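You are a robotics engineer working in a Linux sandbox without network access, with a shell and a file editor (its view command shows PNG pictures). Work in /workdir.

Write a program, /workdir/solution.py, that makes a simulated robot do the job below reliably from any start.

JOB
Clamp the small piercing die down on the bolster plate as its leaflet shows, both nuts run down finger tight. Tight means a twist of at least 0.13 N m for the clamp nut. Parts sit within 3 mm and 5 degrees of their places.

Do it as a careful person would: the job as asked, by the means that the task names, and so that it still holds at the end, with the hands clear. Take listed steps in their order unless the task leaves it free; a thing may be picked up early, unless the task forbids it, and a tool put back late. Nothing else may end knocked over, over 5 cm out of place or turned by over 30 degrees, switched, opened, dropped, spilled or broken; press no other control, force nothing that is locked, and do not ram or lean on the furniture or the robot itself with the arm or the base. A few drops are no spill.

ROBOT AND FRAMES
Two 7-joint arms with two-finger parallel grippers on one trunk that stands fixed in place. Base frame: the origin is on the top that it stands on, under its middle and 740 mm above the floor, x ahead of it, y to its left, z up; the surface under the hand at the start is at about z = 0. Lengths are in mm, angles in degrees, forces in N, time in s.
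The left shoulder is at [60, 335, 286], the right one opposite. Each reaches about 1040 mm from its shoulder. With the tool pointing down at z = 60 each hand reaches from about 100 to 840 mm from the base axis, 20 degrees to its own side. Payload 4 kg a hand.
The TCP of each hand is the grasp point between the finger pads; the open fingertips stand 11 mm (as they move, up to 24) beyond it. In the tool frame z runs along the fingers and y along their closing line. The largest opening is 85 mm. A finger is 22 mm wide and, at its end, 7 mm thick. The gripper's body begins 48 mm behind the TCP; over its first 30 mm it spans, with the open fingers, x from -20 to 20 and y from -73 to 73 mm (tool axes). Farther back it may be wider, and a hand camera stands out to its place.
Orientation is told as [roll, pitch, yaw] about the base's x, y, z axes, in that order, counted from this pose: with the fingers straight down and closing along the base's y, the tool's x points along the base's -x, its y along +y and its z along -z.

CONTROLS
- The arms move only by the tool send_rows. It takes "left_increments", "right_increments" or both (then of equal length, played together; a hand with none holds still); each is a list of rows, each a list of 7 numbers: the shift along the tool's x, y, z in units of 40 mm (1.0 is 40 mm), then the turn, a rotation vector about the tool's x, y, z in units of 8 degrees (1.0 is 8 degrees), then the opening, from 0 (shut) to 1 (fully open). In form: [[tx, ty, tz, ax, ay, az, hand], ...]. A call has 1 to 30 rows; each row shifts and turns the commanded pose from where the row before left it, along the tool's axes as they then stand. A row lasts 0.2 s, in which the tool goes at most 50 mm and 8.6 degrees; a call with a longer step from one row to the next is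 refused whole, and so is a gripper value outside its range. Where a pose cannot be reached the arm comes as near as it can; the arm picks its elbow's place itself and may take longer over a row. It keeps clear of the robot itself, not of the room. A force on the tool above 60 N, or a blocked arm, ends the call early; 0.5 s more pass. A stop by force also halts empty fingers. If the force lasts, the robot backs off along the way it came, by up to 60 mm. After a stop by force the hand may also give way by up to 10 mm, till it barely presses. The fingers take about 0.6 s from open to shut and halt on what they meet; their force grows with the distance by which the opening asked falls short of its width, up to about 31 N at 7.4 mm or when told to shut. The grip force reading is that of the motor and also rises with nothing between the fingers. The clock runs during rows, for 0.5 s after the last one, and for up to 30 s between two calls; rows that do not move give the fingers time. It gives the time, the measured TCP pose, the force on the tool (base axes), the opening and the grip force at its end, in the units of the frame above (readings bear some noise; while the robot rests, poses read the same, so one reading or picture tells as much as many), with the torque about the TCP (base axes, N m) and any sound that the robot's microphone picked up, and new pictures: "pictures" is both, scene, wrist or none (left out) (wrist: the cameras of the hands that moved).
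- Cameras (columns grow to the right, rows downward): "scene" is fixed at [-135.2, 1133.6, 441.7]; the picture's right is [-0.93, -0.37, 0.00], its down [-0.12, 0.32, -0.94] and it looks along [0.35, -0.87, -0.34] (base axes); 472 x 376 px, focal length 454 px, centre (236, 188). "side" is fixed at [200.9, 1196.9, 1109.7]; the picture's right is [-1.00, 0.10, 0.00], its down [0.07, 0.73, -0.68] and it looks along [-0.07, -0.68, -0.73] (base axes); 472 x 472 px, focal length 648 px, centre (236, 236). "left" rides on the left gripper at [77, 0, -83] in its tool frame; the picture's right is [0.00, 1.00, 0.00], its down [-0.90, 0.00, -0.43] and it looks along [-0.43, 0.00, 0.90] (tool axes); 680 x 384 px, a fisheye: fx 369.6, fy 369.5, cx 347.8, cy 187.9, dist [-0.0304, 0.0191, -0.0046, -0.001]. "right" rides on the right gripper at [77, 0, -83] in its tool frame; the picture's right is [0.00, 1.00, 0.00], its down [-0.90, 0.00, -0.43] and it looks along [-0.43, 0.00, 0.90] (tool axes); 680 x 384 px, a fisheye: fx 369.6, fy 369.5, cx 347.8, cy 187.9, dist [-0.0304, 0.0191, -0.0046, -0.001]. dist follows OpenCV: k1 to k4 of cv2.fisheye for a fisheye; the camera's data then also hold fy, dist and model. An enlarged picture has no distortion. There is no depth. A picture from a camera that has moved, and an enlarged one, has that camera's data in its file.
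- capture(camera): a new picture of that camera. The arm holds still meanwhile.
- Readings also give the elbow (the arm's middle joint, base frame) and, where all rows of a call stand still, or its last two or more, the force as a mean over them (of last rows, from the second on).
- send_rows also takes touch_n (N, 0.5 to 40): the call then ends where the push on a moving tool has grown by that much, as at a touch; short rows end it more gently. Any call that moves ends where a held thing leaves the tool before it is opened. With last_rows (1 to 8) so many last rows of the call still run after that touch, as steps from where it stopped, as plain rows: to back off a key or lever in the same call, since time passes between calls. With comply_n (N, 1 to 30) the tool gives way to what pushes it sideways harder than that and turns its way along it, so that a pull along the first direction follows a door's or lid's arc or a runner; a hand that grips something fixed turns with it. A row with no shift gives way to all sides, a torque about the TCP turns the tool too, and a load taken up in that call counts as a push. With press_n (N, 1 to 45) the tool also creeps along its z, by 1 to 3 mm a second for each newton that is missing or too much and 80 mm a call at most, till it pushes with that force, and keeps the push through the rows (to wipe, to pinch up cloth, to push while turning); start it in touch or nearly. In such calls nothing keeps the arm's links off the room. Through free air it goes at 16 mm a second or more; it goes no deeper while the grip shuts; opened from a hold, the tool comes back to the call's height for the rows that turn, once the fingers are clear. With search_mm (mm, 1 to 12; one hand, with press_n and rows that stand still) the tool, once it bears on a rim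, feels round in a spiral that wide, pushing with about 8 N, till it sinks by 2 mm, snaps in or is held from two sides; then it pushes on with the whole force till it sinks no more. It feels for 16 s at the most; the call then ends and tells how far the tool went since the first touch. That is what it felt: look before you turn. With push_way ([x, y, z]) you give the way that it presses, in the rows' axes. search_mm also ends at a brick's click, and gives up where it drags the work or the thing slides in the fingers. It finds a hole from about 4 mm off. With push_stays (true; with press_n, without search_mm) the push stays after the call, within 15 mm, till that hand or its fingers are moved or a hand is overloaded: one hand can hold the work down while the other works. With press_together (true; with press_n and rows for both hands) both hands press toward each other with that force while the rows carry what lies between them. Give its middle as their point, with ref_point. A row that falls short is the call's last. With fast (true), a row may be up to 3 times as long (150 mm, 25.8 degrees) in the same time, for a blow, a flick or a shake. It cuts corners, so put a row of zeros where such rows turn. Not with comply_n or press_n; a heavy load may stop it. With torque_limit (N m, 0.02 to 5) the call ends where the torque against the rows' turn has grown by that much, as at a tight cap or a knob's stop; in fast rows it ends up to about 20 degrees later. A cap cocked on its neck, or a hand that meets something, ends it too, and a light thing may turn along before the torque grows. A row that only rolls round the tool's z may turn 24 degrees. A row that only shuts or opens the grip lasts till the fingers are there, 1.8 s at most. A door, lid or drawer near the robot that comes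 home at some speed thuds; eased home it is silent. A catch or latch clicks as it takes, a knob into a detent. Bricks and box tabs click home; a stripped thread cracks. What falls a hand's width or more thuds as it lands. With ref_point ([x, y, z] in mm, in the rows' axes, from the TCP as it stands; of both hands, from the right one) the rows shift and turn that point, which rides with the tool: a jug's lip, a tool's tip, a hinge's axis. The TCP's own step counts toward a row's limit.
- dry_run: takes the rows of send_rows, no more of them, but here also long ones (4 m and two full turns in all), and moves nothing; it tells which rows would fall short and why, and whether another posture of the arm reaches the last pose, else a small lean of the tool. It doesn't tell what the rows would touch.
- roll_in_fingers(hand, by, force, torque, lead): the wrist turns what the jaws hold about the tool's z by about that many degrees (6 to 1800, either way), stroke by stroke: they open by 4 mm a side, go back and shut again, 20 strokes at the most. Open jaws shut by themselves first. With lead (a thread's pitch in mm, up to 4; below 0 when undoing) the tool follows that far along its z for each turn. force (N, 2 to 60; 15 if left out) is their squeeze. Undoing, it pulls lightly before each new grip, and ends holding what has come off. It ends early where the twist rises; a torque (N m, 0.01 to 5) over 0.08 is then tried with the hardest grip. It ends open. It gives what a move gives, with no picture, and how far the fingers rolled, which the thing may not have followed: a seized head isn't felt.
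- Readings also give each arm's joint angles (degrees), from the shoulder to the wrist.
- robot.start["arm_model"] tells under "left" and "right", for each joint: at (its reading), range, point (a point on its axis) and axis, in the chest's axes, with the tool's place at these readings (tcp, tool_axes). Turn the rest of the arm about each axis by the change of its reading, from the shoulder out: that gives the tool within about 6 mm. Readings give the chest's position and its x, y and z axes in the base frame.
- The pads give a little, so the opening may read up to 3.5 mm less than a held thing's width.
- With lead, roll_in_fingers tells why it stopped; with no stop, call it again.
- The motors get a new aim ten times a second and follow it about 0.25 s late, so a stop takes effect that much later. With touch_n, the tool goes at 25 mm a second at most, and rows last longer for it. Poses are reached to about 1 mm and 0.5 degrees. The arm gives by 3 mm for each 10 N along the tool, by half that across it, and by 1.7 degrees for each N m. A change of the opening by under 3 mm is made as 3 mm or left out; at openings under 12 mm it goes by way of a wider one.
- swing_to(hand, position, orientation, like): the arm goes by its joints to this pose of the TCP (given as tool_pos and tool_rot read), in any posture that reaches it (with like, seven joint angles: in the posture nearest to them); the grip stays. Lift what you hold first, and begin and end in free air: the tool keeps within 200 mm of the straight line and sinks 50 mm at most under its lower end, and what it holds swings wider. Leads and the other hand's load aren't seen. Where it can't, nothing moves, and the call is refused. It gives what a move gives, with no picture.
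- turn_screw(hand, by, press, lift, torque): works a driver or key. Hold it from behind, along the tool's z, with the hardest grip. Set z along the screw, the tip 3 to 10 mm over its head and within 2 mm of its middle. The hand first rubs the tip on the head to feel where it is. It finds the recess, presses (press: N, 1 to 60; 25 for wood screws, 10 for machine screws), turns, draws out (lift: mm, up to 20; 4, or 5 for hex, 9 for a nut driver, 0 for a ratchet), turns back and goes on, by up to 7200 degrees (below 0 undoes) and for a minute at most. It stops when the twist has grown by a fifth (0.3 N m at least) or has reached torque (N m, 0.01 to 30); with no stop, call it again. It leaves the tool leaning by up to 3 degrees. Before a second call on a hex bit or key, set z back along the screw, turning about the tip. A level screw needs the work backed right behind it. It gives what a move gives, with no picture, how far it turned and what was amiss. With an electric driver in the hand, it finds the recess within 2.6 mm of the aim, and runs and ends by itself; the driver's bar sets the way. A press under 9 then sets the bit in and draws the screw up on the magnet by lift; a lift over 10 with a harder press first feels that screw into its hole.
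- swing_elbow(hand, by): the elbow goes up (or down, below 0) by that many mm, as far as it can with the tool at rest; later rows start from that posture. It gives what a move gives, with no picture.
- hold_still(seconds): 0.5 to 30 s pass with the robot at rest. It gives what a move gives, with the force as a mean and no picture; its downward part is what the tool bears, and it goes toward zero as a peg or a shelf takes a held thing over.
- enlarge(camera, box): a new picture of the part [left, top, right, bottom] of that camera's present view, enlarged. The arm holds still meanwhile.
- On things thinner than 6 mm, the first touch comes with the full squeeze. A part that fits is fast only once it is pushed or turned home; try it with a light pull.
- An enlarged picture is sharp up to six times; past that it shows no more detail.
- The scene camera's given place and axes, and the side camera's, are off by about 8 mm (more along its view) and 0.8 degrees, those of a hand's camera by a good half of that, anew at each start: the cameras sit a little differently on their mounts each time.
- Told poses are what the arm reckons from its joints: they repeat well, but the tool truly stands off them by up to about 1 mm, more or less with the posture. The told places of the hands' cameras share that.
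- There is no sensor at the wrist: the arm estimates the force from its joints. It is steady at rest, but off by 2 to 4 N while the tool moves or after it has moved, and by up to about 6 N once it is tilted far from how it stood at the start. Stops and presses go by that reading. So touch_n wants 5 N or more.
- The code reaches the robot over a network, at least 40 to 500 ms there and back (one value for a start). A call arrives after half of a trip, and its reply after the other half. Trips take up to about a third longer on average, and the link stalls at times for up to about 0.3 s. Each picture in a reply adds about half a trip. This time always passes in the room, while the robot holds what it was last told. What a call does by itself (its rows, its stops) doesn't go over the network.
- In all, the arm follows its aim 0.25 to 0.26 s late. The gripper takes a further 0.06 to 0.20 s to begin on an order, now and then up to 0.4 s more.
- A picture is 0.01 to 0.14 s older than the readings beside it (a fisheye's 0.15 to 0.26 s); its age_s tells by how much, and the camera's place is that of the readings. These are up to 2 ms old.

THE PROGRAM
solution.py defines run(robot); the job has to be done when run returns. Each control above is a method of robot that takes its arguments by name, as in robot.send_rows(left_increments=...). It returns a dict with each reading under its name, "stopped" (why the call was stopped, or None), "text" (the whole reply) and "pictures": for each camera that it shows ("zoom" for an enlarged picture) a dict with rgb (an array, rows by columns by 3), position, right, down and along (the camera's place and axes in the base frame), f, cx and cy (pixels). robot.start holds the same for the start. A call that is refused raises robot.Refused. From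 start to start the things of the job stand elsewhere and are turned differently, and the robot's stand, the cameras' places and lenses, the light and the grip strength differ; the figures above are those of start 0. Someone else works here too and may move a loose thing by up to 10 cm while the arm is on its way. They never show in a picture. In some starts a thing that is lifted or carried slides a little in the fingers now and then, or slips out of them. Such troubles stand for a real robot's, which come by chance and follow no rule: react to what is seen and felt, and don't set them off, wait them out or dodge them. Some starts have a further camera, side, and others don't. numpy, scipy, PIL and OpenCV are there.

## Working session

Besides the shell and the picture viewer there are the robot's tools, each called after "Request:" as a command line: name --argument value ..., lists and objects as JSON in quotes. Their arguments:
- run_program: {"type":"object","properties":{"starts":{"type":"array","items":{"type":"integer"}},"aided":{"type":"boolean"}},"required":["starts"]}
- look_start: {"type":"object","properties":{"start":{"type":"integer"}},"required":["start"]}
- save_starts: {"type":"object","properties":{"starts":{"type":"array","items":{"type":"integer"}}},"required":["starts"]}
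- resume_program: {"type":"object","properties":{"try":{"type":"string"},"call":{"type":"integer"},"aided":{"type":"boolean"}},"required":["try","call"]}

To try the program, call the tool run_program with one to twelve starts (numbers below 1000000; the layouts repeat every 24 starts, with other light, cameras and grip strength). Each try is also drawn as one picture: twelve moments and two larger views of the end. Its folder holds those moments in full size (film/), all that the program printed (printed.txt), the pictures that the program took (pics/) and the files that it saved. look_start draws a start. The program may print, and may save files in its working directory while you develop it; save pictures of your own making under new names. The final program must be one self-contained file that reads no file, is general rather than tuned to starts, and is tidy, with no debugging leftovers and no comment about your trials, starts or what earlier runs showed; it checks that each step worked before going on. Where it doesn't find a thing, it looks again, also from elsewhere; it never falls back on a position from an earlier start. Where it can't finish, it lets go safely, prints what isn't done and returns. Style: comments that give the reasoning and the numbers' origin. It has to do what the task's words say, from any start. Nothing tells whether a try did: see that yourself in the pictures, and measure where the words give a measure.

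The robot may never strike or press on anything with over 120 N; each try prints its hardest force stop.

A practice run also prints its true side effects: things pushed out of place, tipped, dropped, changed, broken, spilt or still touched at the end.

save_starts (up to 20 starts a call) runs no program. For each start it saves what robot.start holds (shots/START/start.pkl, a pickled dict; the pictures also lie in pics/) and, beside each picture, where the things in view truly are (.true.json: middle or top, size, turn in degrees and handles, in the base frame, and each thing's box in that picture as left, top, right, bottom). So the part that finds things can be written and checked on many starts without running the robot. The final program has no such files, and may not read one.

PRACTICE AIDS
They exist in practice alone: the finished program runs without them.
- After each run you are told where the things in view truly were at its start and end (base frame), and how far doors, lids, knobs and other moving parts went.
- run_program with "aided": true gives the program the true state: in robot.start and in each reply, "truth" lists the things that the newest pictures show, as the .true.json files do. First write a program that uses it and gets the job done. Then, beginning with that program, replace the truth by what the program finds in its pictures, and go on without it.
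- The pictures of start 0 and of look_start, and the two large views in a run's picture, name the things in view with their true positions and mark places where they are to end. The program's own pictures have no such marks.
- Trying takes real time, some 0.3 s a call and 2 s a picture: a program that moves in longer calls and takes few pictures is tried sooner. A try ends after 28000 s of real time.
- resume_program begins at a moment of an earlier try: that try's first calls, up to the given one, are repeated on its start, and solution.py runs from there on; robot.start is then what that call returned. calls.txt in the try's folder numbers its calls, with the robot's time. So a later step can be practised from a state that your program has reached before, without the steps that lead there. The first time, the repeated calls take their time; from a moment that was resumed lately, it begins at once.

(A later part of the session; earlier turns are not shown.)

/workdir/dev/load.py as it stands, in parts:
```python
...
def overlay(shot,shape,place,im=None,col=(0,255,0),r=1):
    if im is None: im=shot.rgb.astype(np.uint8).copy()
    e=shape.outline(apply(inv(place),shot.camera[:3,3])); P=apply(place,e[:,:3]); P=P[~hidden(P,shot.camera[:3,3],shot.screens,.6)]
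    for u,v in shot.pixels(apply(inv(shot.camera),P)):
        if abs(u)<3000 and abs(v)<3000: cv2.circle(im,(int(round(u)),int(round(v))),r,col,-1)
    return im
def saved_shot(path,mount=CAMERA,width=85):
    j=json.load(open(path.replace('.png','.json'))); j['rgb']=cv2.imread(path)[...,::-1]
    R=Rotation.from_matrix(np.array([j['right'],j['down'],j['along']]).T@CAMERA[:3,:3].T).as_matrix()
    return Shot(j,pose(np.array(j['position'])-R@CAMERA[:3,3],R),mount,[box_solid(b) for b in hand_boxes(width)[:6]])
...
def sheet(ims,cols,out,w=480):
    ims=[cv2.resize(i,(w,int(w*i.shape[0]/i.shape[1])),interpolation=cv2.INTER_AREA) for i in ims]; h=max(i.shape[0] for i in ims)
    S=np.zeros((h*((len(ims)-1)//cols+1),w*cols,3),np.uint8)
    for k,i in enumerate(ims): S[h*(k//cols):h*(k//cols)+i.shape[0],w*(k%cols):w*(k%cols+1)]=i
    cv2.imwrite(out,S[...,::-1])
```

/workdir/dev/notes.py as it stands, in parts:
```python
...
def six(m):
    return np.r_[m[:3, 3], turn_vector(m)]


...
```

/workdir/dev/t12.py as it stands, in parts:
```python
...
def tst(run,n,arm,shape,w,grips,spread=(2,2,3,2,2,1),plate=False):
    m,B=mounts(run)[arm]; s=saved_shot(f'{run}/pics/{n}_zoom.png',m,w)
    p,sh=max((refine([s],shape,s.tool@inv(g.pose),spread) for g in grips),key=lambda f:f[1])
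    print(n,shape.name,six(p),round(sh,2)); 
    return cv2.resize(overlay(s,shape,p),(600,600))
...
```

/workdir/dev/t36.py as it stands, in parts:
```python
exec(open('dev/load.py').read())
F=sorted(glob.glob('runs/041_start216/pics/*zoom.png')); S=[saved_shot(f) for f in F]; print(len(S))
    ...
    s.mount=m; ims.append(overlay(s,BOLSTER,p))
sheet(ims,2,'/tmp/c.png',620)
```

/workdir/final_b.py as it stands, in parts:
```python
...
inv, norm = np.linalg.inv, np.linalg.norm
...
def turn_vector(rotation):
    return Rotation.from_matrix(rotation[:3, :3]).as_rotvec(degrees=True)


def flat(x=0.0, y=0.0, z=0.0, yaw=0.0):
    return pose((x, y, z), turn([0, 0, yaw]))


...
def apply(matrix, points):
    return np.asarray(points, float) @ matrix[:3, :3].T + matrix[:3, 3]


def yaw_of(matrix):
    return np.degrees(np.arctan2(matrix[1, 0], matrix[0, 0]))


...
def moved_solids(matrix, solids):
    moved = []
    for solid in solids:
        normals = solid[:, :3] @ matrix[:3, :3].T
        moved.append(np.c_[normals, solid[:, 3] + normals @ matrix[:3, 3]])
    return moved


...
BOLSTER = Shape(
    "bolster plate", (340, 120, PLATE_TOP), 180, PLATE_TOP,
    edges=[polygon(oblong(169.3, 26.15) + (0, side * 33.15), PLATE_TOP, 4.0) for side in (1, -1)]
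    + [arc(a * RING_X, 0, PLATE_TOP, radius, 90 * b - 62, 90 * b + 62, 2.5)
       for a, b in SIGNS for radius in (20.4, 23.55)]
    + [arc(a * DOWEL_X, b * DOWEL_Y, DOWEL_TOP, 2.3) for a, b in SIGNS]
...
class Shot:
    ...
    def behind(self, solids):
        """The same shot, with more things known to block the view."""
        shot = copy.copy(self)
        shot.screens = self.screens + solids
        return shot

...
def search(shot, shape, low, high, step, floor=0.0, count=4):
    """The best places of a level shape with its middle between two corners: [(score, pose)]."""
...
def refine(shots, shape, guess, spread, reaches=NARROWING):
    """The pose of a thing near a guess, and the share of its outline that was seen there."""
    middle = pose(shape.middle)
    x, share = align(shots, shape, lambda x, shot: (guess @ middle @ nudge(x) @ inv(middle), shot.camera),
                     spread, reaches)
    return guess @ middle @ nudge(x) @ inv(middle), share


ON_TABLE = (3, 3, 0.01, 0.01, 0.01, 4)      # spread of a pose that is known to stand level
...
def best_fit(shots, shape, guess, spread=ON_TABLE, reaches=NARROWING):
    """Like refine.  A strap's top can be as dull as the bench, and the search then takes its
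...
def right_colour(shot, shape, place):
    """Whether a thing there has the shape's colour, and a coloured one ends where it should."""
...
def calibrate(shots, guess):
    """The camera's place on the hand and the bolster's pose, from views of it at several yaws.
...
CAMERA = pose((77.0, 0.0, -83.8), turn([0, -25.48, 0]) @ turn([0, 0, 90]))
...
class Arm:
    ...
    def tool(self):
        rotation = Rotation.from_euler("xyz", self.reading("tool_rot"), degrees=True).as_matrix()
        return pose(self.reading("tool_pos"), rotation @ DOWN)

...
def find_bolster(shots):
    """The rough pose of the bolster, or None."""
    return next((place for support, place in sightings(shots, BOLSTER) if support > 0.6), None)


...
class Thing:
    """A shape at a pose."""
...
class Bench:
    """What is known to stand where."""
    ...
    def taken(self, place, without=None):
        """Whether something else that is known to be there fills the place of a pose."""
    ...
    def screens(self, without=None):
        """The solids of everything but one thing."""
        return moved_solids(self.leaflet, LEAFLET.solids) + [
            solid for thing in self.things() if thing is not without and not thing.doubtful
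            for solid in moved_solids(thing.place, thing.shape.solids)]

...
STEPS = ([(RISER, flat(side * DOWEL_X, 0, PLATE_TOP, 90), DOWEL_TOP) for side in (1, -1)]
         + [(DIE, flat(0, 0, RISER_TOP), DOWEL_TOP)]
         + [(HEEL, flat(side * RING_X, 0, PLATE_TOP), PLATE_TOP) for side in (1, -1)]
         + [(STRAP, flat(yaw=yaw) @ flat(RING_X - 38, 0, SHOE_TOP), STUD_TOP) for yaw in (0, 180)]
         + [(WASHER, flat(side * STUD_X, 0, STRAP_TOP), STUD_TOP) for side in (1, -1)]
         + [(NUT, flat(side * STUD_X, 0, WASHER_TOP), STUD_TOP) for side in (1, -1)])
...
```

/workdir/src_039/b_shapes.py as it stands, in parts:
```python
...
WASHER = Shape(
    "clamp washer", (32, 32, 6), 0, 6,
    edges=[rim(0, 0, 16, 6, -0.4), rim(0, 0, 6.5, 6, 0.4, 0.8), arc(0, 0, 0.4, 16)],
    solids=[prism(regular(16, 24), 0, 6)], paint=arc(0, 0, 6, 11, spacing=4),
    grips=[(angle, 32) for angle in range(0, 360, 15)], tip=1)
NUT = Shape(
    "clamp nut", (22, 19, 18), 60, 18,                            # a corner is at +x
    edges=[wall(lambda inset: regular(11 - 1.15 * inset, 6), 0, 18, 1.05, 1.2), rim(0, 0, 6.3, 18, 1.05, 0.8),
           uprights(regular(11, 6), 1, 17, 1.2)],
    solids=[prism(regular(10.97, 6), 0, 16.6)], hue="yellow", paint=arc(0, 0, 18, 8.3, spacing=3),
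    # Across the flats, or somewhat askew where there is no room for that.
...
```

```bash
cd /workdir && cat src/d_arm.py
```

```text
# ---------------------------------------------------------------- the arms

DOWN = np.diag([-1.0, 1.0, -1.0])      # tool axes at roll, pitch and yaw zero
# The hand camera in the tool frame as the robot tells it; its true place on
# the mount is measured at each start.
CAMERA = pose((77.0, 0.0, -83.8), turn([0, -25.48, 0]) @ turn([0, 0, 90]))
SHOULDER = {"left": np.array([60.0, 330.0, 286.0]), "right": np.array([60.0, -330.0, 286.0])}
UPPER_ARM, FOREARM, HAND = 420.8, 314.4, 309.5   # from robot.start["arm_model"]
LINK_RADIUS = 48.0
# Shoulder to wrist: 244 mm with the elbow at its stop, 735 mm stretched.
WRIST_RANGE = (256.0, 724.0)
# The arm's own mass in kg, as if it sat at elbow, wrist and TCP, and the moment in N m up to
# which the shoulder lifts it and a load smoothly; it stalls at a tenth more.
MASSES, SHOULDER_MOMENT = (2.0, 2.0, 1.2), 33.5
FULL_OPENING = 85.0
TOUCH = 8.0                            # N; the force reading wanders by up to 6 N on the move


def tip_reach(opening):
    """How far the fingertips stand beyond the TCP: they ride on links 57 mm long."""
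    def along(width):
        return np.sqrt(57.15 ** 2 - (width / 2 - 5.0) ** 2)
    return 11.3 + along(opening) - along(FULL_OPENING)


def hand_boxes(opening):
    """The hand as boxes [low corner, high corner] in the tool frame; the first six are the fingers."""
    pad, tip = opening / 2, tip_reach(opening)
    finger = [[(-11, pad, tip - 40), (11, pad + 7.5, tip)],
              [(-11, pad, tip - 40), (11, pad + 14, tip - 6)],
              [(-18, pad, tip - 60), (18, pad + 33, tip - 38)]]
    other = [[(low[0], -high[1], low[2]), (high[0], -low[1], high[2])] for low, high in finger]
    links = max(pad + 33, pad / 2 + 52)
    body = [[(-20, -links, tip - 78), (20, links, tip - 56)],
            [(-20, -70, -104), (20, 70, tip - 76)],
            [(-39, -39, -HAND), (39, 39, -98)],       # palm and wrist
            [(38, -16, -135), (101, 16, -84)],        # camera on its stalk
            [(38, -51, -178), (81, 51, -137)],        # the arm's own camera housing
            [(-56, -16, -130), (-30, 16, -84)]]       # plug housing
    return np.array(finger + other + body, float)


def box_corners(boxes):
    return np.array([corner for box in boxes for corner in itertools.product(*box.T)])


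def box_solid(box):
    return np.c_[np.vstack([np.eye(3), -np.eye(3)]), np.r_[box[1], -box[0]]]


def box_gap(boxes, spheres):
    """Least distance between boxes and spheres [x, y, z, radius] given in the same frame."""
    if not len(spheres):
        return np.inf
    centres = spheres[None, :, :3]
    outside = np.maximum(np.maximum(boxes[:, :1] - centres, centres - boxes[:, 1:]), 0)
    return (norm(outside, axis=2) - spheres[:, 3]).min()


def rod(start, end, radius):
    """A rod as a row of spheres."""
    count = int(norm(np.subtract(end, start)) / (0.6 * radius)) + 2
    return np.linspace([*start, radius], [*end, radius], count)


def rod_gap(start, end, spheres):
    """Least distance between the axis of a rod and spheres."""
    span = end - start
    share = np.clip((spheres[:, :3] - start) @ span / (span @ span), 0, 1)
    return (norm(start + np.outer(share, span) - spheres[:, :3], axis=1) - spheres[:, 3]).min()


def tool_pose(position, yaw, lean=(0, 0, 0)):
    """The tool pointing down, turned by the yaw and then leant by a level rotation vector."""
    return pose(position, turn(lean) @ turn([0, 0, yaw]) @ DOWN)


def yaw_and_lean(tool):
    axis = np.cross([0, 0, -1.0], tool[:3, 2])
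    lean = axis / max(norm(axis), 1e-9) * tilt_of(tool)
    return yaw_of(turn(-lean) @ tool[:3, :3] @ DOWN), lean


class Load:
    """A thing in the fingers: its pose in the tool frame, and the opening that it keeps them at."""

    def __init__(self, thing, grip, held, width):
        self.thing, self.shape, self.grip, self.held, self.width = thing, grip.gives, grip, held, width


class Arm:
    """One arm.  Rows are steps from the commanded pose, which is therefore kept in `aim`."""

    def __init__(self, robot, name):
        self.robot, self.name, self.shoulder = robot, name, SHOULDER[name]
        self.reply = robot.start
        self.aim = self.tool
        self.opening = FULL_OPENING      # as asked; 0 while gripping
        self.mount = CAMERA
        self.load = None

    def reading(self, key):
        return np.array(self.reply[f"{self.name}_{key}"], float)

    @property
    def tool(self):
        rotation = Rotation.from_euler("xyz", self.reading("tool_rot"), degrees=True).as_matrix()
        return pose(self.reading("tool_pos"), rotation @ DOWN)

    @property
    def width(self):
        return float(self.reading("width"))

    def links(self, tool):
        """Elbow and wrist for a pose, with the elbow straight up."""
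        wrist = tool[:3, 3] - HAND * tool[:3, 2]
        span = wrist - self.shoulder
        hinge = np.array([-span[1], span[0], 0]) / norm(span[:2])
        lift = np.arccos(min(1.0, (UPPER_ARM ** 2 + span @ span - FOREARM ** 2) / (2 * UPPER_ARM * norm(span))))
        return self.shoulder + turn(-np.degrees(lift) * hinge) @ span * UPPER_ARM / norm(span), wrist

    def strain(self, tool, mass):
        """How near a pose with a load takes the joints to their limits: 0 is easy, inf is out of reach."""
        elbow, wrist = self.links(tool)
        upper, forearm, distance = elbow - self.shoulder, wrist - elbow, norm(wrist - self.shoulder)
        bend_axis = np.cross(forearm, tool[:3, 2])
        bend = np.degrees(np.arctan2(norm(bend_axis), forearm @ tool[:3, 2]))
        roll = np.degrees(np.arctan2(abs(bend_axis @ tool[:3, 0]), -bend_axis @ tool[:3, 1]))
        levers = np.array([elbow, wrist, tool[:3, 3]])[:, :2] - self.shoulder[:2]
        moment = 9.81e-3 * norm(np.add(MASSES, (0, 0, mass)) @ levers)
        # Joints 6 and 7 end at 117 and 175 degrees; a straight wrist is singular, as is one over the shoulder.
        if not (WRIST_RANGE[0] <= distance <= WRIST_RANGE[1] and norm((upper + forearm)[:2]) > 120
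                and 15 <= bend <= 110 and roll <= 165 and bend_axis @ np.cross(upper, forearm) > 0
                and moment <= SHOULDER_MOMENT):
            return np.inf
        return (max(0, 290 - distance, distance - 680) / 40 + max(0, roll - 110) / 50
                + max(0, moment + 3 - SHOULDER_MOMENT) / 2)

    def joints(self, tool):
        """The joint angles of that posture: each joint in turn sets one more direction right."""
        model = self.robot.start["arm_model"][self.name]
        axes, points, tool_axes = (np.array(model[key]) for key in ("axis", "point", "tool_axes"))
        elbow, wrist = self.links(tool)
        upper, forearm = elbow - self.shoulder, wrist - elbow
        directions = [(axes[1], np.cross(upper, forearm)), (points[3] - points[1], upper),
                      (axes[3], np.cross(upper, forearm)), (points[5] - points[3], forearm),
                      (axes[5], np.cross(forearm, tool[:3, 2])), (tool_axes[2], tool[:3, 2]),
                      (tool_axes[1], tool[:3, 1])]
        turned, changes = np.eye(3), []
        for axis, (first, last) in zip(axes, directions):
            axis = turned @ axis
            first, last = np.cross(axis, turned @ first), np.cross(axis, last)
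            changes.append(np.degrees(np.arctan2(axis @ np.cross(first, last), first @ last)))
            turned = turn(changes[-1] * axis) @ turned
        return wrap(np.add(model["at"], changes))

    def easy_yaw(self, point):
        """The yaw in the middle of joint 7's range, for a wrist over that point."""
        return np.degrees(np.arctan2(point[1] - self.shoulder[1], point[0] - self.shoulder[0])) - 180

    def wound_yaw(self, tool):
        """Yaw counted so that going from one to another never crosses the stop of joint 7."""
        middle = self.easy_yaw(tool[:2, 3] - HAND * tool[:2, 2])
        return middle + wrap(yaw_and_lean(tool)[0] - middle)

    def steps(self, start, end, stride=36.0, sweep=7.5):
        """Poses from start (left out) to end, so many mm and degrees apart: by default, one row."""
        first, last = self.wound_yaw(start), self.wound_yaw(end)
        if norm(turn_vector(inv(start) @ end)) < 25 and norm(end[:3, 3] - start[:3, 3]) < 60:
            last = first + wrap(last - first)
        lean, last_lean = yaw_and_lean(start)[1], yaw_and_lean(end)[1]
        shift = end[:3, 3] - start[:3, 3]
        count = int(max(norm(shift) / stride, np.hypot(last - first, norm(last_lean - lean)) / sweep)) + 1
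        return [tool_pose(start[:3, 3] + k * shift, first + k * (last - first), lean + k * (last_lean - lean))
                for k in np.arange(1, count + 1) / count]

    def rows(self, path):
        rows = []
        for before, after in zip([self.aim] + path, path):
            step = inv(before) @ after
            rows.append([*map(float, np.r_[step[:3, 3] / 40, turn_vector(step) / 8]),
                         min(1.0, self.opening / FULL_OPENING)])
        return {f"{self.name}_increments": rows}

    def ask(self, control, **arguments):
        try:
            return control(**arguments)
        except self.robot.Refused as refusal:
            raise Trouble(f"the {self.name} arm refuses: {refusal}") from refusal

    def act(self, control, **arguments):
        """Make a call that moves the arm, and see that the load is still there; returns why it stopped, or None."""
        self.reply = self.ask(control, **arguments)
        self.aim, stopped = self.tool, self.reply["stopped"]
        if self.load and (abs(self.width - self.load.width) > 3 or "left the tool" in (stopped or "")):
            # Fingers that went on shutting might take hold of something else.
            load, self.load, self.opening = self.load, None, self.width
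            load.thing.place, load.thing.doubtful = self.tool @ load.held @ inv(load.grip.frame), True
            raise Trouble(f"the {load.shape.name} has slipped out of the fingers")
        return stopped

    def play(self, path, **options):
        """Send the poses as rows; returns why the arm stopped, or None."""
        for first in range(0, len(path), 30):
            part = path[first:first + 30]
            stopped = self.act(self.robot.send_rows, **self.rows(part), **options)
            error = inv(self.tool) @ part[-1]
            if stopped or norm(error[:3, 3]) > 10:
                return stopped or "the arm fell short"
            # In free air most of what is missing is sag, which the next move should make up for;
            # the rest is friction in the joints, which turns with the way they go.
            self.aim = part[-1] if options else self.tool @ nudge(0.3 * np.r_[error[:3, 3], turn_vector(error)])
        return None

    def move(self, goal, stride=36.0, **options):
        return self.play(self.steps(self.aim, goal, stride) + [goal], **options)

    def swing(self, goal):
        """Go to a pose by the joints.  Rows would let the elbow drift round till a joint is at its end."""
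        angles = Rotation.from_matrix(goal[:3, :3] @ DOWN).as_euler("xyz", degrees=True)
        stopped = self.act(self.robot.swing_to, hand=self.name, position=goal[:3, 3].tolist(),
                           orientation=angles.tolist(), like=self.joints(goal).tolist())
        if stopped:
            raise Trouble(f"the {self.name} arm stopped on its way: {stopped}")

    def home_in(self, goal):
        """Small moves till the measured pose is the goal, to the joints' play of 0.3 mm."""
        for _ in range(4):
            error = inv(self.tool) @ goal
            if norm(error[:3, 3]) < 0.3 and norm(turn_vector(error)) < 0.2:
                return
            self.move(goal)

    def lower(self, goal, force=TOUCH, **options):
        """Go to a pose by feel; returns why the arm stopped before it, or None."""
        return self.move(goal, stride=5.0, touch_n=force, **options)

    def feel_for_hole(self):
        """Feel round in a spiral till the load sinks over its posts, and push it down with 10 N."""
        down = [*map(float, -self.aim[2, :3])]
        self.act(self.robot.send_rows, **self.rows([self.aim] * 3), press_n=10, search_mm=4, push_way=down)

    def can_follow(self, path):
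        """The robot's own word on a path: it knows its joints and its body."""
        some = [path[k] for k in np.unique(np.linspace(0, len(path) - 1, 30).astype(int))]
        return not self.ask(self.robot.dry_run, **self.rows(some)).get(f"{self.name} hand would fall short")

    def set_opening(self, opening):
        self.opening = float(np.clip(opening, 0, FULL_OPENING))
        self.play([self.aim] * 3)

    def fingers(self):
        """The fingers as solids in the tool frame."""
        return [box_solid(box) for box in hand_boxes(self.width)[:6]]

    def look(self, point=None, radius=None):
        """An enlarged picture round a point, or of all that the fingers leave free."""
        box = [70.0, 0.0, 625.0, 270.0]
        if point is not None:
            lens = self.robot.start["pictures"][self.name]
            seen = apply(inv(self.tool @ self.mount), point)
            angle = np.arctan2(norm(seen[:2]), seen[2])          # the fisheye is nearly equidistant
            middle = [lens["cx"], lens["cy"]] + lens["f"] * angle * seen[:2] / max(norm(seen[:2]), 1e-9)
            half = lens["f"] * np.arctan2(radius, norm(seen))
            size = np.array(lens["rgb"].shape[1::-1])
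            middle = np.clip(middle, 20, size - 20)
            box = [*map(float, np.r_[np.maximum(middle - half, 0), np.minimum(middle + half, size)])]
        picture = self.ask(self.robot.enlarge, camera=self.name, box=box)["pictures"]["zoom"]
        # The camera's axes are told more finely than the tool's angles.
        axes = np.array([picture["right"], picture["down"], picture["along"]]).T @ CAMERA[:3, :3].T
        tool = pose(self.reading("tool_pos"), Rotation.from_matrix(axes).as_matrix())
        return Shot(picture, tool, self.mount, self.fingers())
```

```bash
cd /workdir && cat > dev/t37.py <<'EOF'
exec(open('dev/load.py').read())
d='runs/041_start222/pics/'
ims=[]
for n in (543,548,556,564,571,575,582,585,590):
    im=cv2.imread(d+f'{n}_zoom.png')[...,::-1].copy()
    s=saved_shot(d+f'{n}_zoom.png'); print(n,im.shape,six(s.tool),round(s.focal))
    cv2.putText(im,str(n),(10,40),0,1.2,(255,255,0),2); ims.append(im)
sheet(ims,3,'/tmp/c.png',420)
EOF
python3 dev/t37.py
```

```text
543 (680, 680, 3) [ 345.82  249.94  128.03  127.23 -127.23   -0.31] 1464
548 (680, 680, 3) [ 346.    252.56  116.88  127.17 -126.96   -0.1 ] 1437
556 (680, 680, 3) [ 346.22  252.21  116.21 -115.68 -137.49   -0.67] 1440
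564 (680, 680, 3) [ 346.55  252.21  108.62 -111.94 -140.31    0.66] 1339
571 (680, 680, 3) [ 345.47  250.27  109.61  113.99 -139.2    -0.36] 1347
575 (680, 680, 3) [ 346.13  251.82  111.79 -139.45 -113.18    0.49] 1376
582 (680, 680, 3) [ 346.1   252.34  106.81 -165.11   71.38   -0.32] 1314
585 (680, 680, 3) [ 346.45  252.32  106.73 -167.73   65.08   -0.4 ] 1313
590 (680, 680, 3) [ 345.53  249.95  157.73 -178.29   24.3    -0.33] 1246
```

View /tmp/c.png

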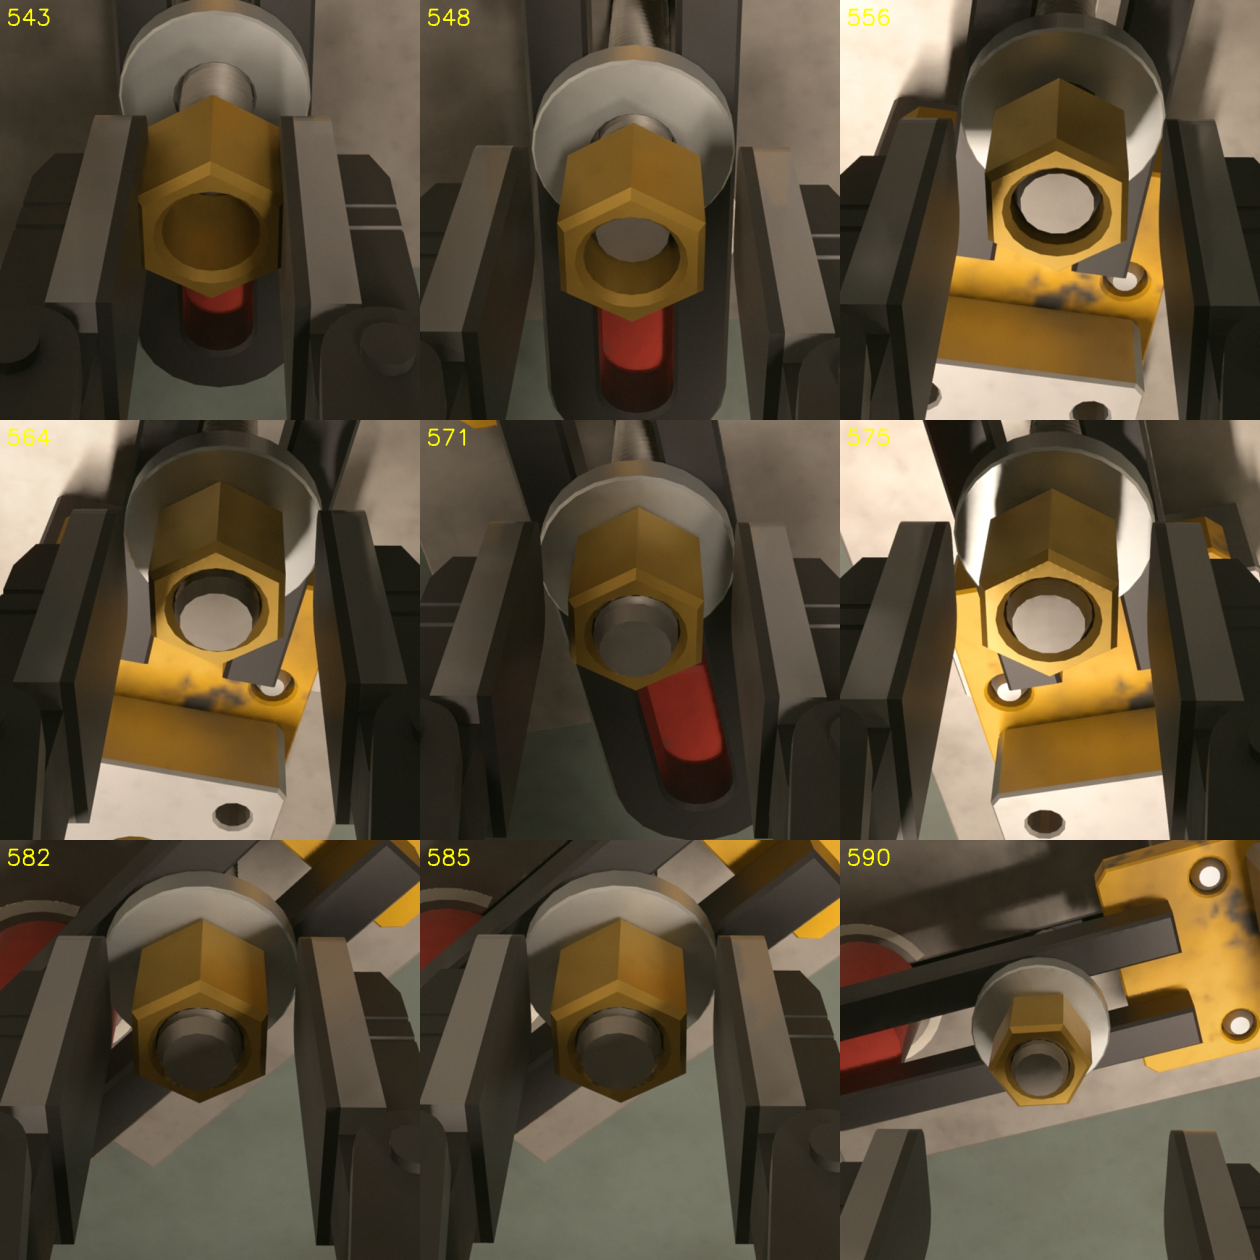

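```bash
cd /workdir && cat > dev/t37.py <<'EOF'
exec(open('dev/load.py').read())
d='runs/041_start222/pics/'
F=sorted(glob.glob(d+'*zoom.png')); S=[saved_shot(f) for f in F[:14]]
for k,s in enumerate(S): print(F[k][-12:],six(s.tool)[:3],round(s.focal))
g=find_bolster(S[:3])
mL,p,sh=calibrate(S[3:7],g); print(round(sh,2),six(inv(CAMERA)@mL),six(p))
mR,p,sh=calibrate(S[10:14],p); print(round(sh,2),six(inv(CAMERA)@mR),six(p))
pickle.dump((mL,mR,p),open('/tmp/m222.pkl','wb'))
print(json.load(open(d+'571_zoom.json')).keys())
for m in (mL,mR):
  print()
  seat=flat(346,252,80,0)
  for n in (548,556,564,571,575,582,585):
    s=saved_shot(d+f'{n}_zoom.png',m,29)
    out=[]
    for sp in ((0.4,0.4,2,.01,.01,8),(3,3,3,.01,.01,8)):
        fits=[refine([s],NUT,seat@flat(0,0,z,yaw),sp) for z in range(0,16,3) for yaw in (0,20,40)]
        pl,sh=max(fits,key=lambda f:f[1]); out+=[round(sh,2),six(inv(seat)@pl)[:3]]
    w,sh=refine([s],WASHER,flat(346,252,74),ON_TABLE)
    print(n,*out,'washer',round(sh,2),w[:3,3]-[346,252,74])
EOF
python3 dev/t37.py; cat src/b_shapes.py
```

```text
008_zoom.png [420.3  519.89 304.8 ] 312
013_zoom.png [190.59 560.09 304.72] 312
019_zoom.png [279.99 240.26 304.63] 312
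027_zoom.png [344.13 133.98 239.78] 686
032_zoom.png [343.24 214.19 149.74] 464
038_zoom.png [344.08 134.32 149.6 ] 470
043_zoom.png [343.34 214.38 239.65] 699
059_zoom.png [230.67 -29.17 304.37] 312
063_zoom.png [420.88 -68.98 304.83] 312
068_zoom.png [340.78 171.25 304.44] 312
075_zoom.png [345.64 130.7  239.78] 700
080_zoom.png [345.51 211.   149.12] 479
085_zoom.png [345.92 131.31 149.7 ] 464
090_zoom.png [346.37 211.13 239.69] 680
0.88 [ 3.43 -0.13  2.12  0.74 -0.14 -0.06] [346.22 170.85   0.02   0.03  -0.07  89.96]
0.88 [ 3.41  1.63  5.75  0.02 -0.22  0.21] [346.34 169.9    0.02  -0.06   0.    89.98]
dict_keys(['position', 'right', 'down', 'along', 'f', 'cx', 'cy', 'age_s'])

548 0.95 [-0.03  0.29 10.01] 0.95 [0.   0.93 9.23] washer 0.65 [0.33 1.56 0.  ]
556 0.97 [0.08 0.13 4.2 ] 0.97 [0.06 0.32 4.45] washer 0.65 [ 0.36  0.6  -0.  ]
564 0.92 [ 0.13  0.23 -0.01] 0.92 [0.11 0.5  0.33] washer 0.54 [ 0.44  0.61 -0.  ]
571 0.93 [-0.04  0.34  1.08] 0.92 [0.05 0.74 0.61] washer 0.4 [0.03 1.15 0.  ]
575 0.95 [-0.19  0.04  2.04] 0.96 [-0.16  0.18  2.23] washer 0.53 [-0.04  0.22  0.  ]
582 0.93 [0.15 0.53 0.8 ] 0.92 [-0.15  0.94  0.19] washer 0.47 [0.06 1.44 0.  ]
585 0.93 [0.31 0.59 0.71] 0.92 [0.1  0.85 0.32] washer 0.52 [0.23 1.41 0.  ]

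548 0.57 [ 0.14  0.13 13.12] 0.96 [0.29 4.7  8.26] washer 0.35 [-0.12  2.66  0.  ]
556 0.65 [ 0.03 -0.1   5.45] 0.97 [ 0.46 -3.58  3.37] washer 0.65 [ 0.63 -3.12 -0.  ]
564 0.68 [-0.21 -0.21  3.06] 0.92 [ 0.68 -3.44 -0.87] washer 0.43 [ 0.4  -0.36  0.  ]
571 0.56 [-0.03 -0.05  5.72] 0.93 [ 1.1   4.47 -0.42] washer 0.44 [0.66 1.91 0.  ]
575 0.71 [-0.02 -0.23  5.1 ] 0.96 [-1.26 -3.61  1.11] washer 0.39 [-0.07 -1.77  0.  ]
582 0.64 [-0.06 -0.01  5.46] 0.93 [-2.42  3.74 -0.6 ] washer 0.47 [-0.72  1.72  0.  ]
585 0.61 [0.06 0.24 4.58] 0.92 [-2.5   3.62 -0.71] washer 0.51 [-0.52  1.81  0.  ]
# ---------------------------------------------------------------- the things

class Shape:
    """A thing in its own frame: origin under its middle, x along it, z up.

    edges   the outlines that show in a picture; those at the height `level` are searched for
    posts   upright cylinders (x, y, radius, bottom, top), whose outline depends on the eye
    solids  convex bodies that hide what lies behind them
    size    length, width and height
    period  the turn after which it looks the same (0: round)
    hue     the colour of its top, and `paint`, some points that have that colour
    grips   (direction of closing, width there) for each way to take it
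    tip     height of the fingertips over its foot in a grip
    """

    def __init__(self, name, size, period, level, edges, solids, paint, hue="grey",
                 posts=(), grips=(), tip=0.0):
        self.name, self.size, self.period, self.level = name, np.array(size, float), period, level
        self.edges, self.solids, self.posts = np.vstack(edges), solids, posts
        self.hue, self.paint, self.grips, self.tip = hue, paint[:, :3], grips, tip
        self.radius = norm(self.size[:2]) / 2 if period else self.size[0] / 2
        self.height = self.size[2]
        self.mass = 5.2e-6 * self.size.prod()           # kg: steel that fills two thirds of its box
        self.middle = np.array([0, 0, self.height / 2])
        self.corners = self.middle + self.size * list(itertools.product((-0.5, 0.5), repeat=3))
        self.part = self

    def outline(self, eye):
        """The edges that an eye at this point of the thing's frame can see."""
        edges = [self.edges]
        for x, y, radius, bottom, top in self.posts:
            away = eye[:2] - (x, y)
            spread = np.arccos(min(1.0, radius / norm(away)))
            for angle in np.arctan2(away[1], away[0]) + np.array([spread, -spread]):
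                foot = (x + radius * np.cos(angle), y + radius * np.sin(angle))
                edges.append(line((*foot, bottom), (*foot, top)))
        edges = np.vstack(edges)
        return edges[~hidden(edges[:, :3], eye, self.solids, -0.7)]

    def marks(self, eye):
        """What is searched for in a picture that is laid out at the height `level`."""
        return self.edges[abs(self.edges[:, 2] - self.level) < 0.3]

    def spheres(self, place):
        """Its top edges as spheres of no size, for keeping the hand clear of it."""
        points = apply(place, self.edges[self.edges[:, 2] > self.level - 2][::2, :3])
        return np.c_[points, np.zeros(len(points))]


class Fallen(Shape):
    """A part that lies on its side, turned a quarter about its x.  Both of its ends are alike,
    so it has two `frames`: its own pose in this one, with its top toward -y and toward +y."""

    def __init__(self, part, upper):
        length, width, height = part.size
        self.frames = [flat(yaw=yaw) @ pose((0, height / 2, width / 2), turn([90, 0, 0])) for yaw in (0, 180)]
        super().__init__(part.name, (length, height, width), 180, (upper + width) / 2,
                         edges=[polygon(oblong(length / 2, height / 2), width)],
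                         solids=moved_solids(self.frames[0], part.solids),
                         paint=arc(0, 0, 0.7 * width, width / 4, spacing=3), hue=part.hue,
                         grips=[(0, length), (180, length), (90, height), (270, height)], tip=1.5)
        self.part, self.upper = part, upper

    def outline(self, eye):
        frame = self.frames[int(eye[1] > 0)]
        edges = self.part.outline(apply(inv(frame), eye))
        return np.c_[apply(frame, edges[:, :3]), edges[:, 3:] @ frame[:3, :3].T]

    def marks(self, eye):
        """Its edges above the height `upper`, cast on that level as the eye sees them."""
        edges = self.outline(eye)
        edges = edges[edges[:, 2] > self.upper]
        rays = edges[:, :3] - eye
        rays /= rays[:, 2:]
        return np.c_[eye + rays * (self.level - eye[2]), edges[:, 3:] - rays * edges[:, 5:]]


def hairpin(inset):
    """Corners of a strap: two legs of 10 mm with a slot of 14 mm between them, and the bend at +x."""
    outer, inner = (regular(radius)[np.r_[12:16, 0:5]] + (38, 0) for radius in (17 - inset, 7 + inset))
    end = inset - 55
    return np.vstack([(end, inset - 17), outer, (end, 17 - inset), (end, 7 + inset), inner[::-1], (end, -7 - inset)])


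# The sizes are the parts' own, measured in close pictures from several sides.  Both edges of each
# chamfer are given: with only one, a part seems larger or smaller, and so nearer or farther, than it is.
SIGNS = [(a, b) for a in (1, -1) for b in (1, -1)]
PLATE_TOP, DOWEL_TOP, STUD_TOP = 24.0, 62.0, 101.0
DOWEL_X, DOWEL_Y, STUD_X, RING_X = 36.0, 20.0, 82.0, 140.0
PITCH = 1.75                           # M12 studs

BOLSTER = Shape(
    "bolster plate", (340, 120, PLATE_TOP), 180, PLATE_TOP,
    edges=[polygon(oblong(169.3, 26.15) + (0, side * 33.15), PLATE_TOP, 4.0) for side in (1, -1)]
    + [arc(a * RING_X, 0, PLATE_TOP, radius, 90 * b - 62, 90 * b + 62, 2.5)
       for a, b in SIGNS for radius in (20.4, 23.55)]
    + [arc(a * DOWEL_X, b * DOWEL_Y, DOWEL_TOP, 2.3) for a, b in SIGNS]
    + [arc(a * STUD_X, 0, STUD_TOP, 4.95) for a in (1, -1)],
    solids=[prism(oblong(168, 58), 0, PLATE_TOP - 2)]
    + [prism(regular(4), PLATE_TOP, DOWEL_TOP - 3, (a * DOWEL_X, b * DOWEL_Y)) for a, b in SIGNS]
    + [prism(regular(6), PLATE_TOP, STUD_TOP - 1, (a * STUD_X, 0)) for a in (1, -1)],
    paint=polygon(oblong(100, 45), PLATE_TOP, 20),
    posts=[(a * DOWEL_X, b * DOWEL_Y, 3.95, PLATE_TOP + 4, DOWEL_TOP - 6) for a, b in SIGNS]
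    + [(a * STUD_X, 0, 5.9, PLATE_TOP + 4, STUD_TOP - 3) for a in (1, -1)])

RISER = Shape(
    "riser block", (68, 22, 26), 180, 26,
    edges=[wall(lambda inset: oblong(34 - inset, 11 - inset), 0, 26, 0.5), uprights(oblong(34, 11), 1, 25),
           rim(DOWEL_Y, 0, 4.4, 26, 0.5), rim(-DOWEL_Y, 0, 4.4, 26, 0.5)],
    solids=[prism(oblong(34, 11), 0, 26)], paint=polygon(oblong(30, 7.5), 26, 5),
    grips=[(90, 22), (270, 22), (0, 68), (180, 68)], tip=4)

DIE = Shape(
    "piercing die", (124, 56, 29), 180, 12,
    edges=[wall(lambda inset: oblong(62 - inset, 28 - inset, 3), 0, 12, 0.5),
           wall(lambda inset: oblong(27 - inset, 25 - inset, 2), 11.5, 29, 0.5), rim(0, 0, 7.8, 29, 0.5)]
    + [rim(a * DOWEL_X, b * DOWEL_Y, 4.4, 12, 0.5) for a, b in SIGNS]
    + [rim(a * 18, b * 16, 3.4, 29, 0.5) for a, b in SIGNS],
    solids=[prism(oblong(62, 28), 0, 12), prism(oblong(27, 25), 0, 29)],
    hue="yellow", paint=np.vstack([arc(x, 0, 12, 8, spacing=4) for x in (50, -50)]),
    grips=[(90, 50), (270, 50), (0, 54), (180, 54)], tip=14)      # by the block, over the shoe

HEEL = Shape(
    "heel block", (36, 36, 38), 0, 37,
    edges=[rim(0, 0, 18, 38, -1), arc(0, 0, 1, 18)],
    solids=[prism(regular(18, 24), 0, 37)], posts=[(0, 0, 18, 3, 35)],
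    hue="red", paint=arc(0, 0, 38, 12, spacing=4),
    grips=[(angle, 36) for angle in range(0, 360, 15)], tip=10)

STRAP = Shape(
    "hairpin strap", (110, 34, 12), 360, 12,
    edges=[wall(hairpin, 0, 12, 0.8)],
    solids=[prism(oblong(49, 5), -1, 12, (-6, y)) for y in (12, -12)]
    + [prism(regular(5, 8), -1, 12, at) for at in arc(38, 0, 0, 12, -90, 90, 4)[:, :2]],
    paint=polygon(oblong(45, 12), 12, 10),
    grips=[(90, 34), (270, 34)], tip=1.5)

WASHER = Shape(
    "clamp washer", (32, 32, 6), 0, 6,
    edges=[rim(0, 0, 16, 6, -0.4), rim(0, 0, 6.5, 6, 0.4, 0.8), arc(0, 0, 0.4, 16)],
    solids=[prism(regular(16, 24), 0, 6)], paint=arc(0, 0, 6, 11, spacing=4),
    grips=[(angle, 32) for angle in range(0, 360, 15)], tip=1)

NUT = Shape(
    "clamp nut", (22, 19, 18), 60, 18,                            # a corner is at +x
    edges=[wall(lambda inset: regular(11 - 1.15 * inset, 6), 0, 18, 1.05, 1.2), rim(0, 0, 6.3, 18, 1.05, 0.8),
           uprights(regular(11, 6), 1, 17, 1.2)],
    solids=[prism(regular(10.97, 6), 0, 16.6)], hue="yellow", paint=arc(0, 0, 18, 8.3, spacing=3),
    # Across the flats, or somewhat askew where there is no room for that.
    grips=[(angle, 21.94 * np.cos(np.radians(wrap(angle, 60)))) for angle in range(0, 360, 10) if angle % 60],
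    tip=3)

# These are about as tall as they are wide, and may land on their side if they slip from the fingers.
FALLEN = {RISER: Fallen(RISER, 21), HEEL: Fallen(HEEL, 12), NUT: Fallen(NUT, 8)}

# Each washer lies on a rib of this rest, so that fingers can reach below it.
REST = Shape(
    "washer rest", (100, 40, 12), 180, 12,
    edges=[polygon(oblong(7, 20) + (x, 0), 12, 1.0) for x in (27, -27)],
    solids=[prism(oblong(7, 20), 0, 12, (x, 0)) for x in (27, -27)], paint=arc(0, 0, 4, 8))
REST_FLOOR, RIB_SPACING = 4.0, 54.0

# The sheet of the job next door overhangs its stand at the height of the hand's knuckles.
BLANK = Shape(
    "trial blank", (185, 120, 41), 180, 41,
    edges=[polygon(oblong(92.5, 60), 41, 4.0)], solids=[prism(oblong(92.5, 60), 0, 41)],
    paint=polygon(oblong(70, 40), 41, 20))

# The leaflet is a folded card.  One half lies on the bench, the other leans back over it from the
# fold, which is its origin.
FACE_TOP = np.array([149.0, 0.0, 265.0])
LEAFLET = Shape(
    "leaflet", (193, 420, 265), 360, 0,
    edges=[line((0, -210, 0), (0, 210, 0), 6)]
    + [line((0, y, 0), np.add(end, (0, y, 0)), 6) for y in (210, -210) for end in (FACE_TOP, (193, 0, 0))],
    solids=moved_solids(nudge((0, 0, 0, 90, 0, 0)), [prism([(0, 0), (4, 0), (153, 265), (149, 265)], -210, 210)]),
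    paint=line((0, -200, 0), (0, 200, 0), 40))
```

```bash
cd /workdir && cat > dev/t38.py <<'EOF'
exec(open('dev/load.py').read())
d='runs/041_start222/pics/'
mL,mR,p=pickle.load(open('/tmp/m222.pkl','rb'))
things=[Thing(s,p@seat) for s,seat,_ in STEPS[:9]]
scr=[solid for t in things+[Thing(BOLSTER,p)] for solid in moved_solids(t.place,t.shape.solids)]
ims=[]
for n in (528,535,537,543):
    s=saved_shot(d+f'{n}_zoom.png',mL,18); print(n,six(s.tool),round(s.focal))
    if n==537:
        s=s.behind(scr)
        seen,share=refine([s],BOLSTER,p,(1.5,1.5,1.0,.15,.15,.3),(4,3,2,1.2,.8))
        pt=np.array([346,252,80.]); print(share,apply(seen@inv(p),pt)-pt,turn_vector(seen@inv(p)))
        ims.append(overlay(s,BOLSTER,seen))
    elif n in(535,543):
        fits=[refine([s],NUT,flat(*s.tool[:2,3],s.tool[2,3]-27+z,90),(3,3,3,1,1,3)) for z in (-3,0,3)]
        pl,sh=max(fits,key=lambda f:f[1]); print(sh,six(pl),pl[:3,3]-s.tool[:3,3]); ims.append(overlay(s,NUT,pl))
    else:
        fits=[refine([s],NUT,flat(*s.tool[:2,3],0,yaw_of(s.tool)+y),(3,3,1,.01,.01,3)) for y in (0,30)]
        pl,sh=max(fits,key=lambda f:f[1]); print(sh,six(pl),pl[:3,3]-s.tool[:3,3], six(inv(s.tool)@pl)); ims.append(overlay(s,NUT,pl))
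sheet(ims,2,'/tmp/c.png',620)
EOF
python3 dev/t38.py; sed -n '470,497p' runs/041_start222/calls.txt | tr '\n' ';'
```

```text
528 [ 435.93 -129.74   27.8    85.21 -158.53   -0.3 ] 1728
0.9761904761904762 [ 436.31 -129.36    0.18    0.      0.   -123.47] [  0.39   0.39 -27.62] [  -0.5    -0.19   27.62 -179.82    0.02    0.12]
535 [ 345.57  250.95  143.12 -126.93  127.05    0.05] 1462
0.9619047619047619 [345.8  251.55 115.6    0.11  -0.3   89.91] [  0.24   0.59 -27.52]
537 [ 345.65  250.95  143.11 -126.94  127.04    0.04] 438
0.8372093023255814 [-0.22  0.83  0.39] [ 0.04 -0.02  0.06]
543 [ 345.82  249.94  128.03  127.23 -127.23   -0.31] 1464
0.9666666666666667 [345.9  250.55 100.46   0.2   -0.11  89.79] [  0.08   0.61 -27.57]
470 796.1 s send_rows;471 797.4 s send_rows;472 798.6 s send_rows;473 801.0 s send_rows;474 802.3 s send_rows;475 803.5 s send_rows;476 804.7 s send_rows;477 805.9 s send_rows;478 807.7 s send_rows;479 808.0 s enlarge;480 810.7 s send_rows;481 812.7 s swing_to;482 814.5 s swing_to;483 816.1 s swing_to;484 817.8 s swing_to;485 819.0 s send_rows;486 819.3 s enlarge;487 820.0 s enlarge;488 821.5 s send_rows;489 822.7 s send_rows;490 824.0 s send_rows;491 825.2 s send_rows;492 827.1 s send_rows;493 827.4 s enlarge;494 833.0 s send_rows;495 834.2 s send_rows;496 867.0 s roll_in_fingers;497 867.4 s enlarge;
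```

View /tmp/c.png

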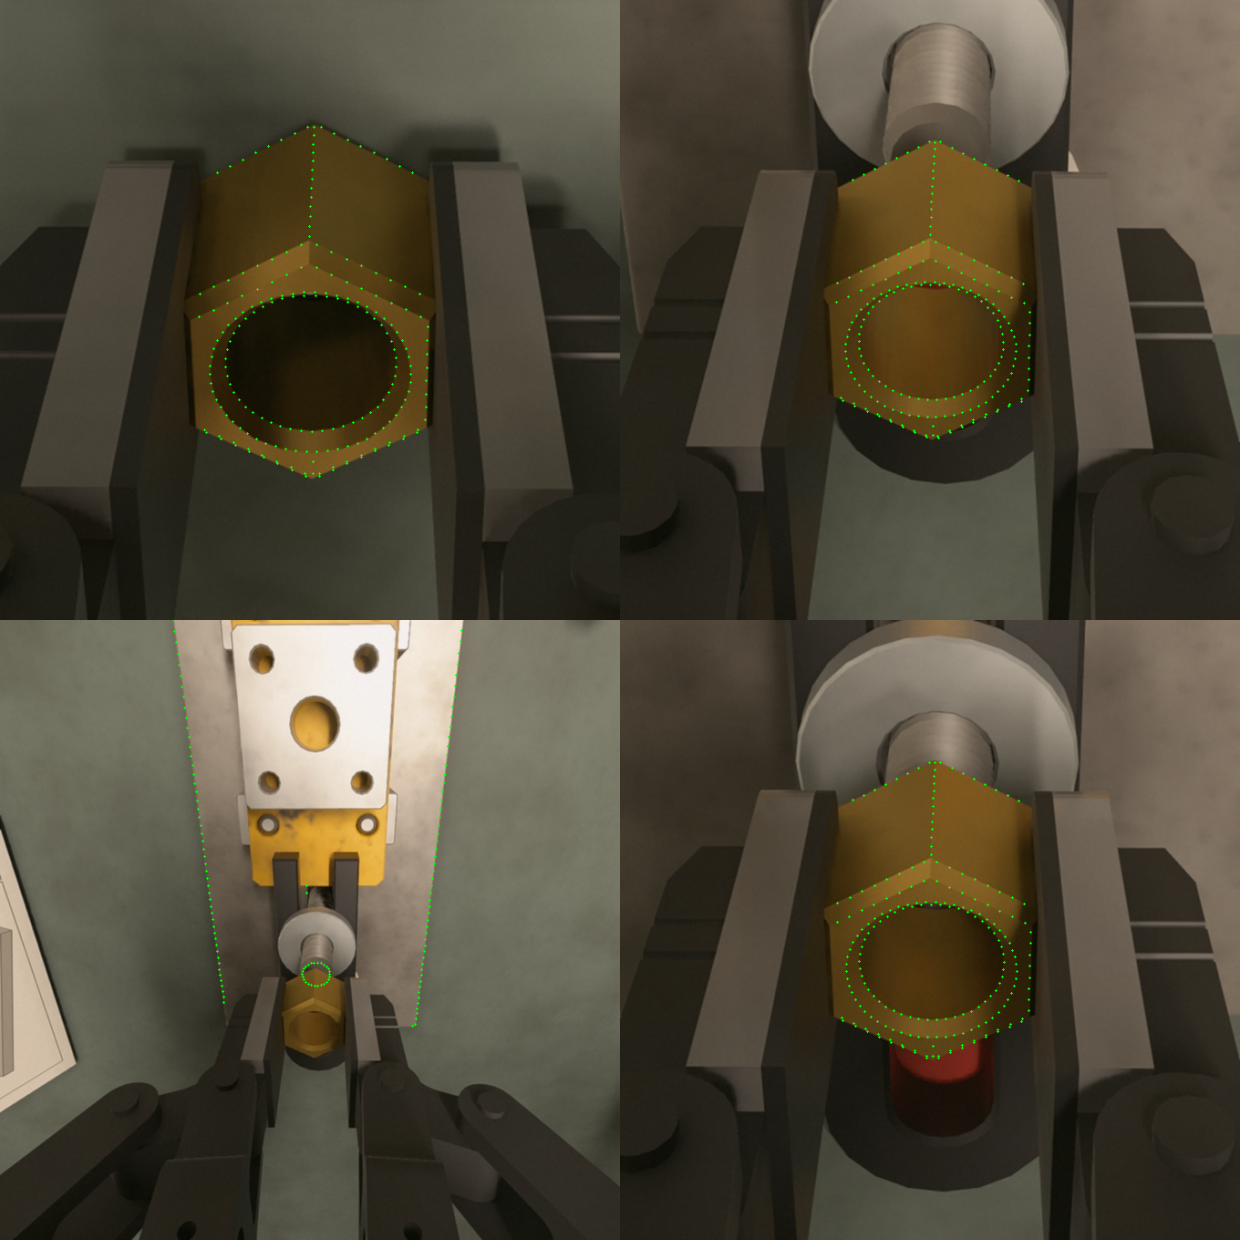

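```bash
cd /workdir && cat > dev/t39.py <<'EOF'
exec(open('dev/load.py').read())
d='runs/041_start222/pics/'
mL,mR,p=pickle.load(open('/tmp/m222.pkl','rb'))
b=Bench(); b.bolster=Thing(BOLSTER,p); b.leaflet=flat(500,200)
for k,(s,seat,_) in enumerate(STEPS[:9]): b.mounted[k]=Thing(s,p@seat)
thing=Thing(NUT,flat(346,250.3,80,90)); b.loose=[thing]
ims=[]
for n in (590,594,595,602,603):
    s=saved_shot(d+f'{n}_zoom.png',mL,29).behind(b.screens(without=thing)); print(n,six(s.tool)[:3],round(s.focal))
    im=s.rgb.astype(np.uint8).copy()
    if n in (590,):
        spot=thing.place[:2,3]
        for sc,pl in search(s,NUT,spot-24,spot+24,0.5,80,3):
            f=best_fit([s],NUT,pl)
            print(round(sc,2),six(pl),b.taken(pl,without=thing),right_colour(s,NUT,pl),round(f[1],2),six(f[0]),b.taken(f[0],without=thing))
            overlay(s,NUT,f[0],im)
    ims.append(im)
sheet(ims,3,'/tmp/c.png',420)
EOF
python3 dev/t39.py
```

```text
590 [345.53 249.95 157.73] 1246
0.35 [363.5  226.3   80.     0.     0.    33.75] False False 0.34 [364.19 226.1   80.     0.     0.    32.7 ] False
0.33 [362.  250.8  80.    0.    0.   52.5] False False 0.36 [361.53 250.87  80.     0.    -0.    53.47] False
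0.32 [349.5 226.3  80.    0.    0.   52.5] False False 0.29 [349.66 227.29  80.    -0.     0.    52.67] False
594 [345.78 308.86 157.77] 2135
595 [345.86 308.87 157.77] 629
602 [346.4   29.31 157.42] 2129
603 [346.39  29.29 157.6 ] 628
```

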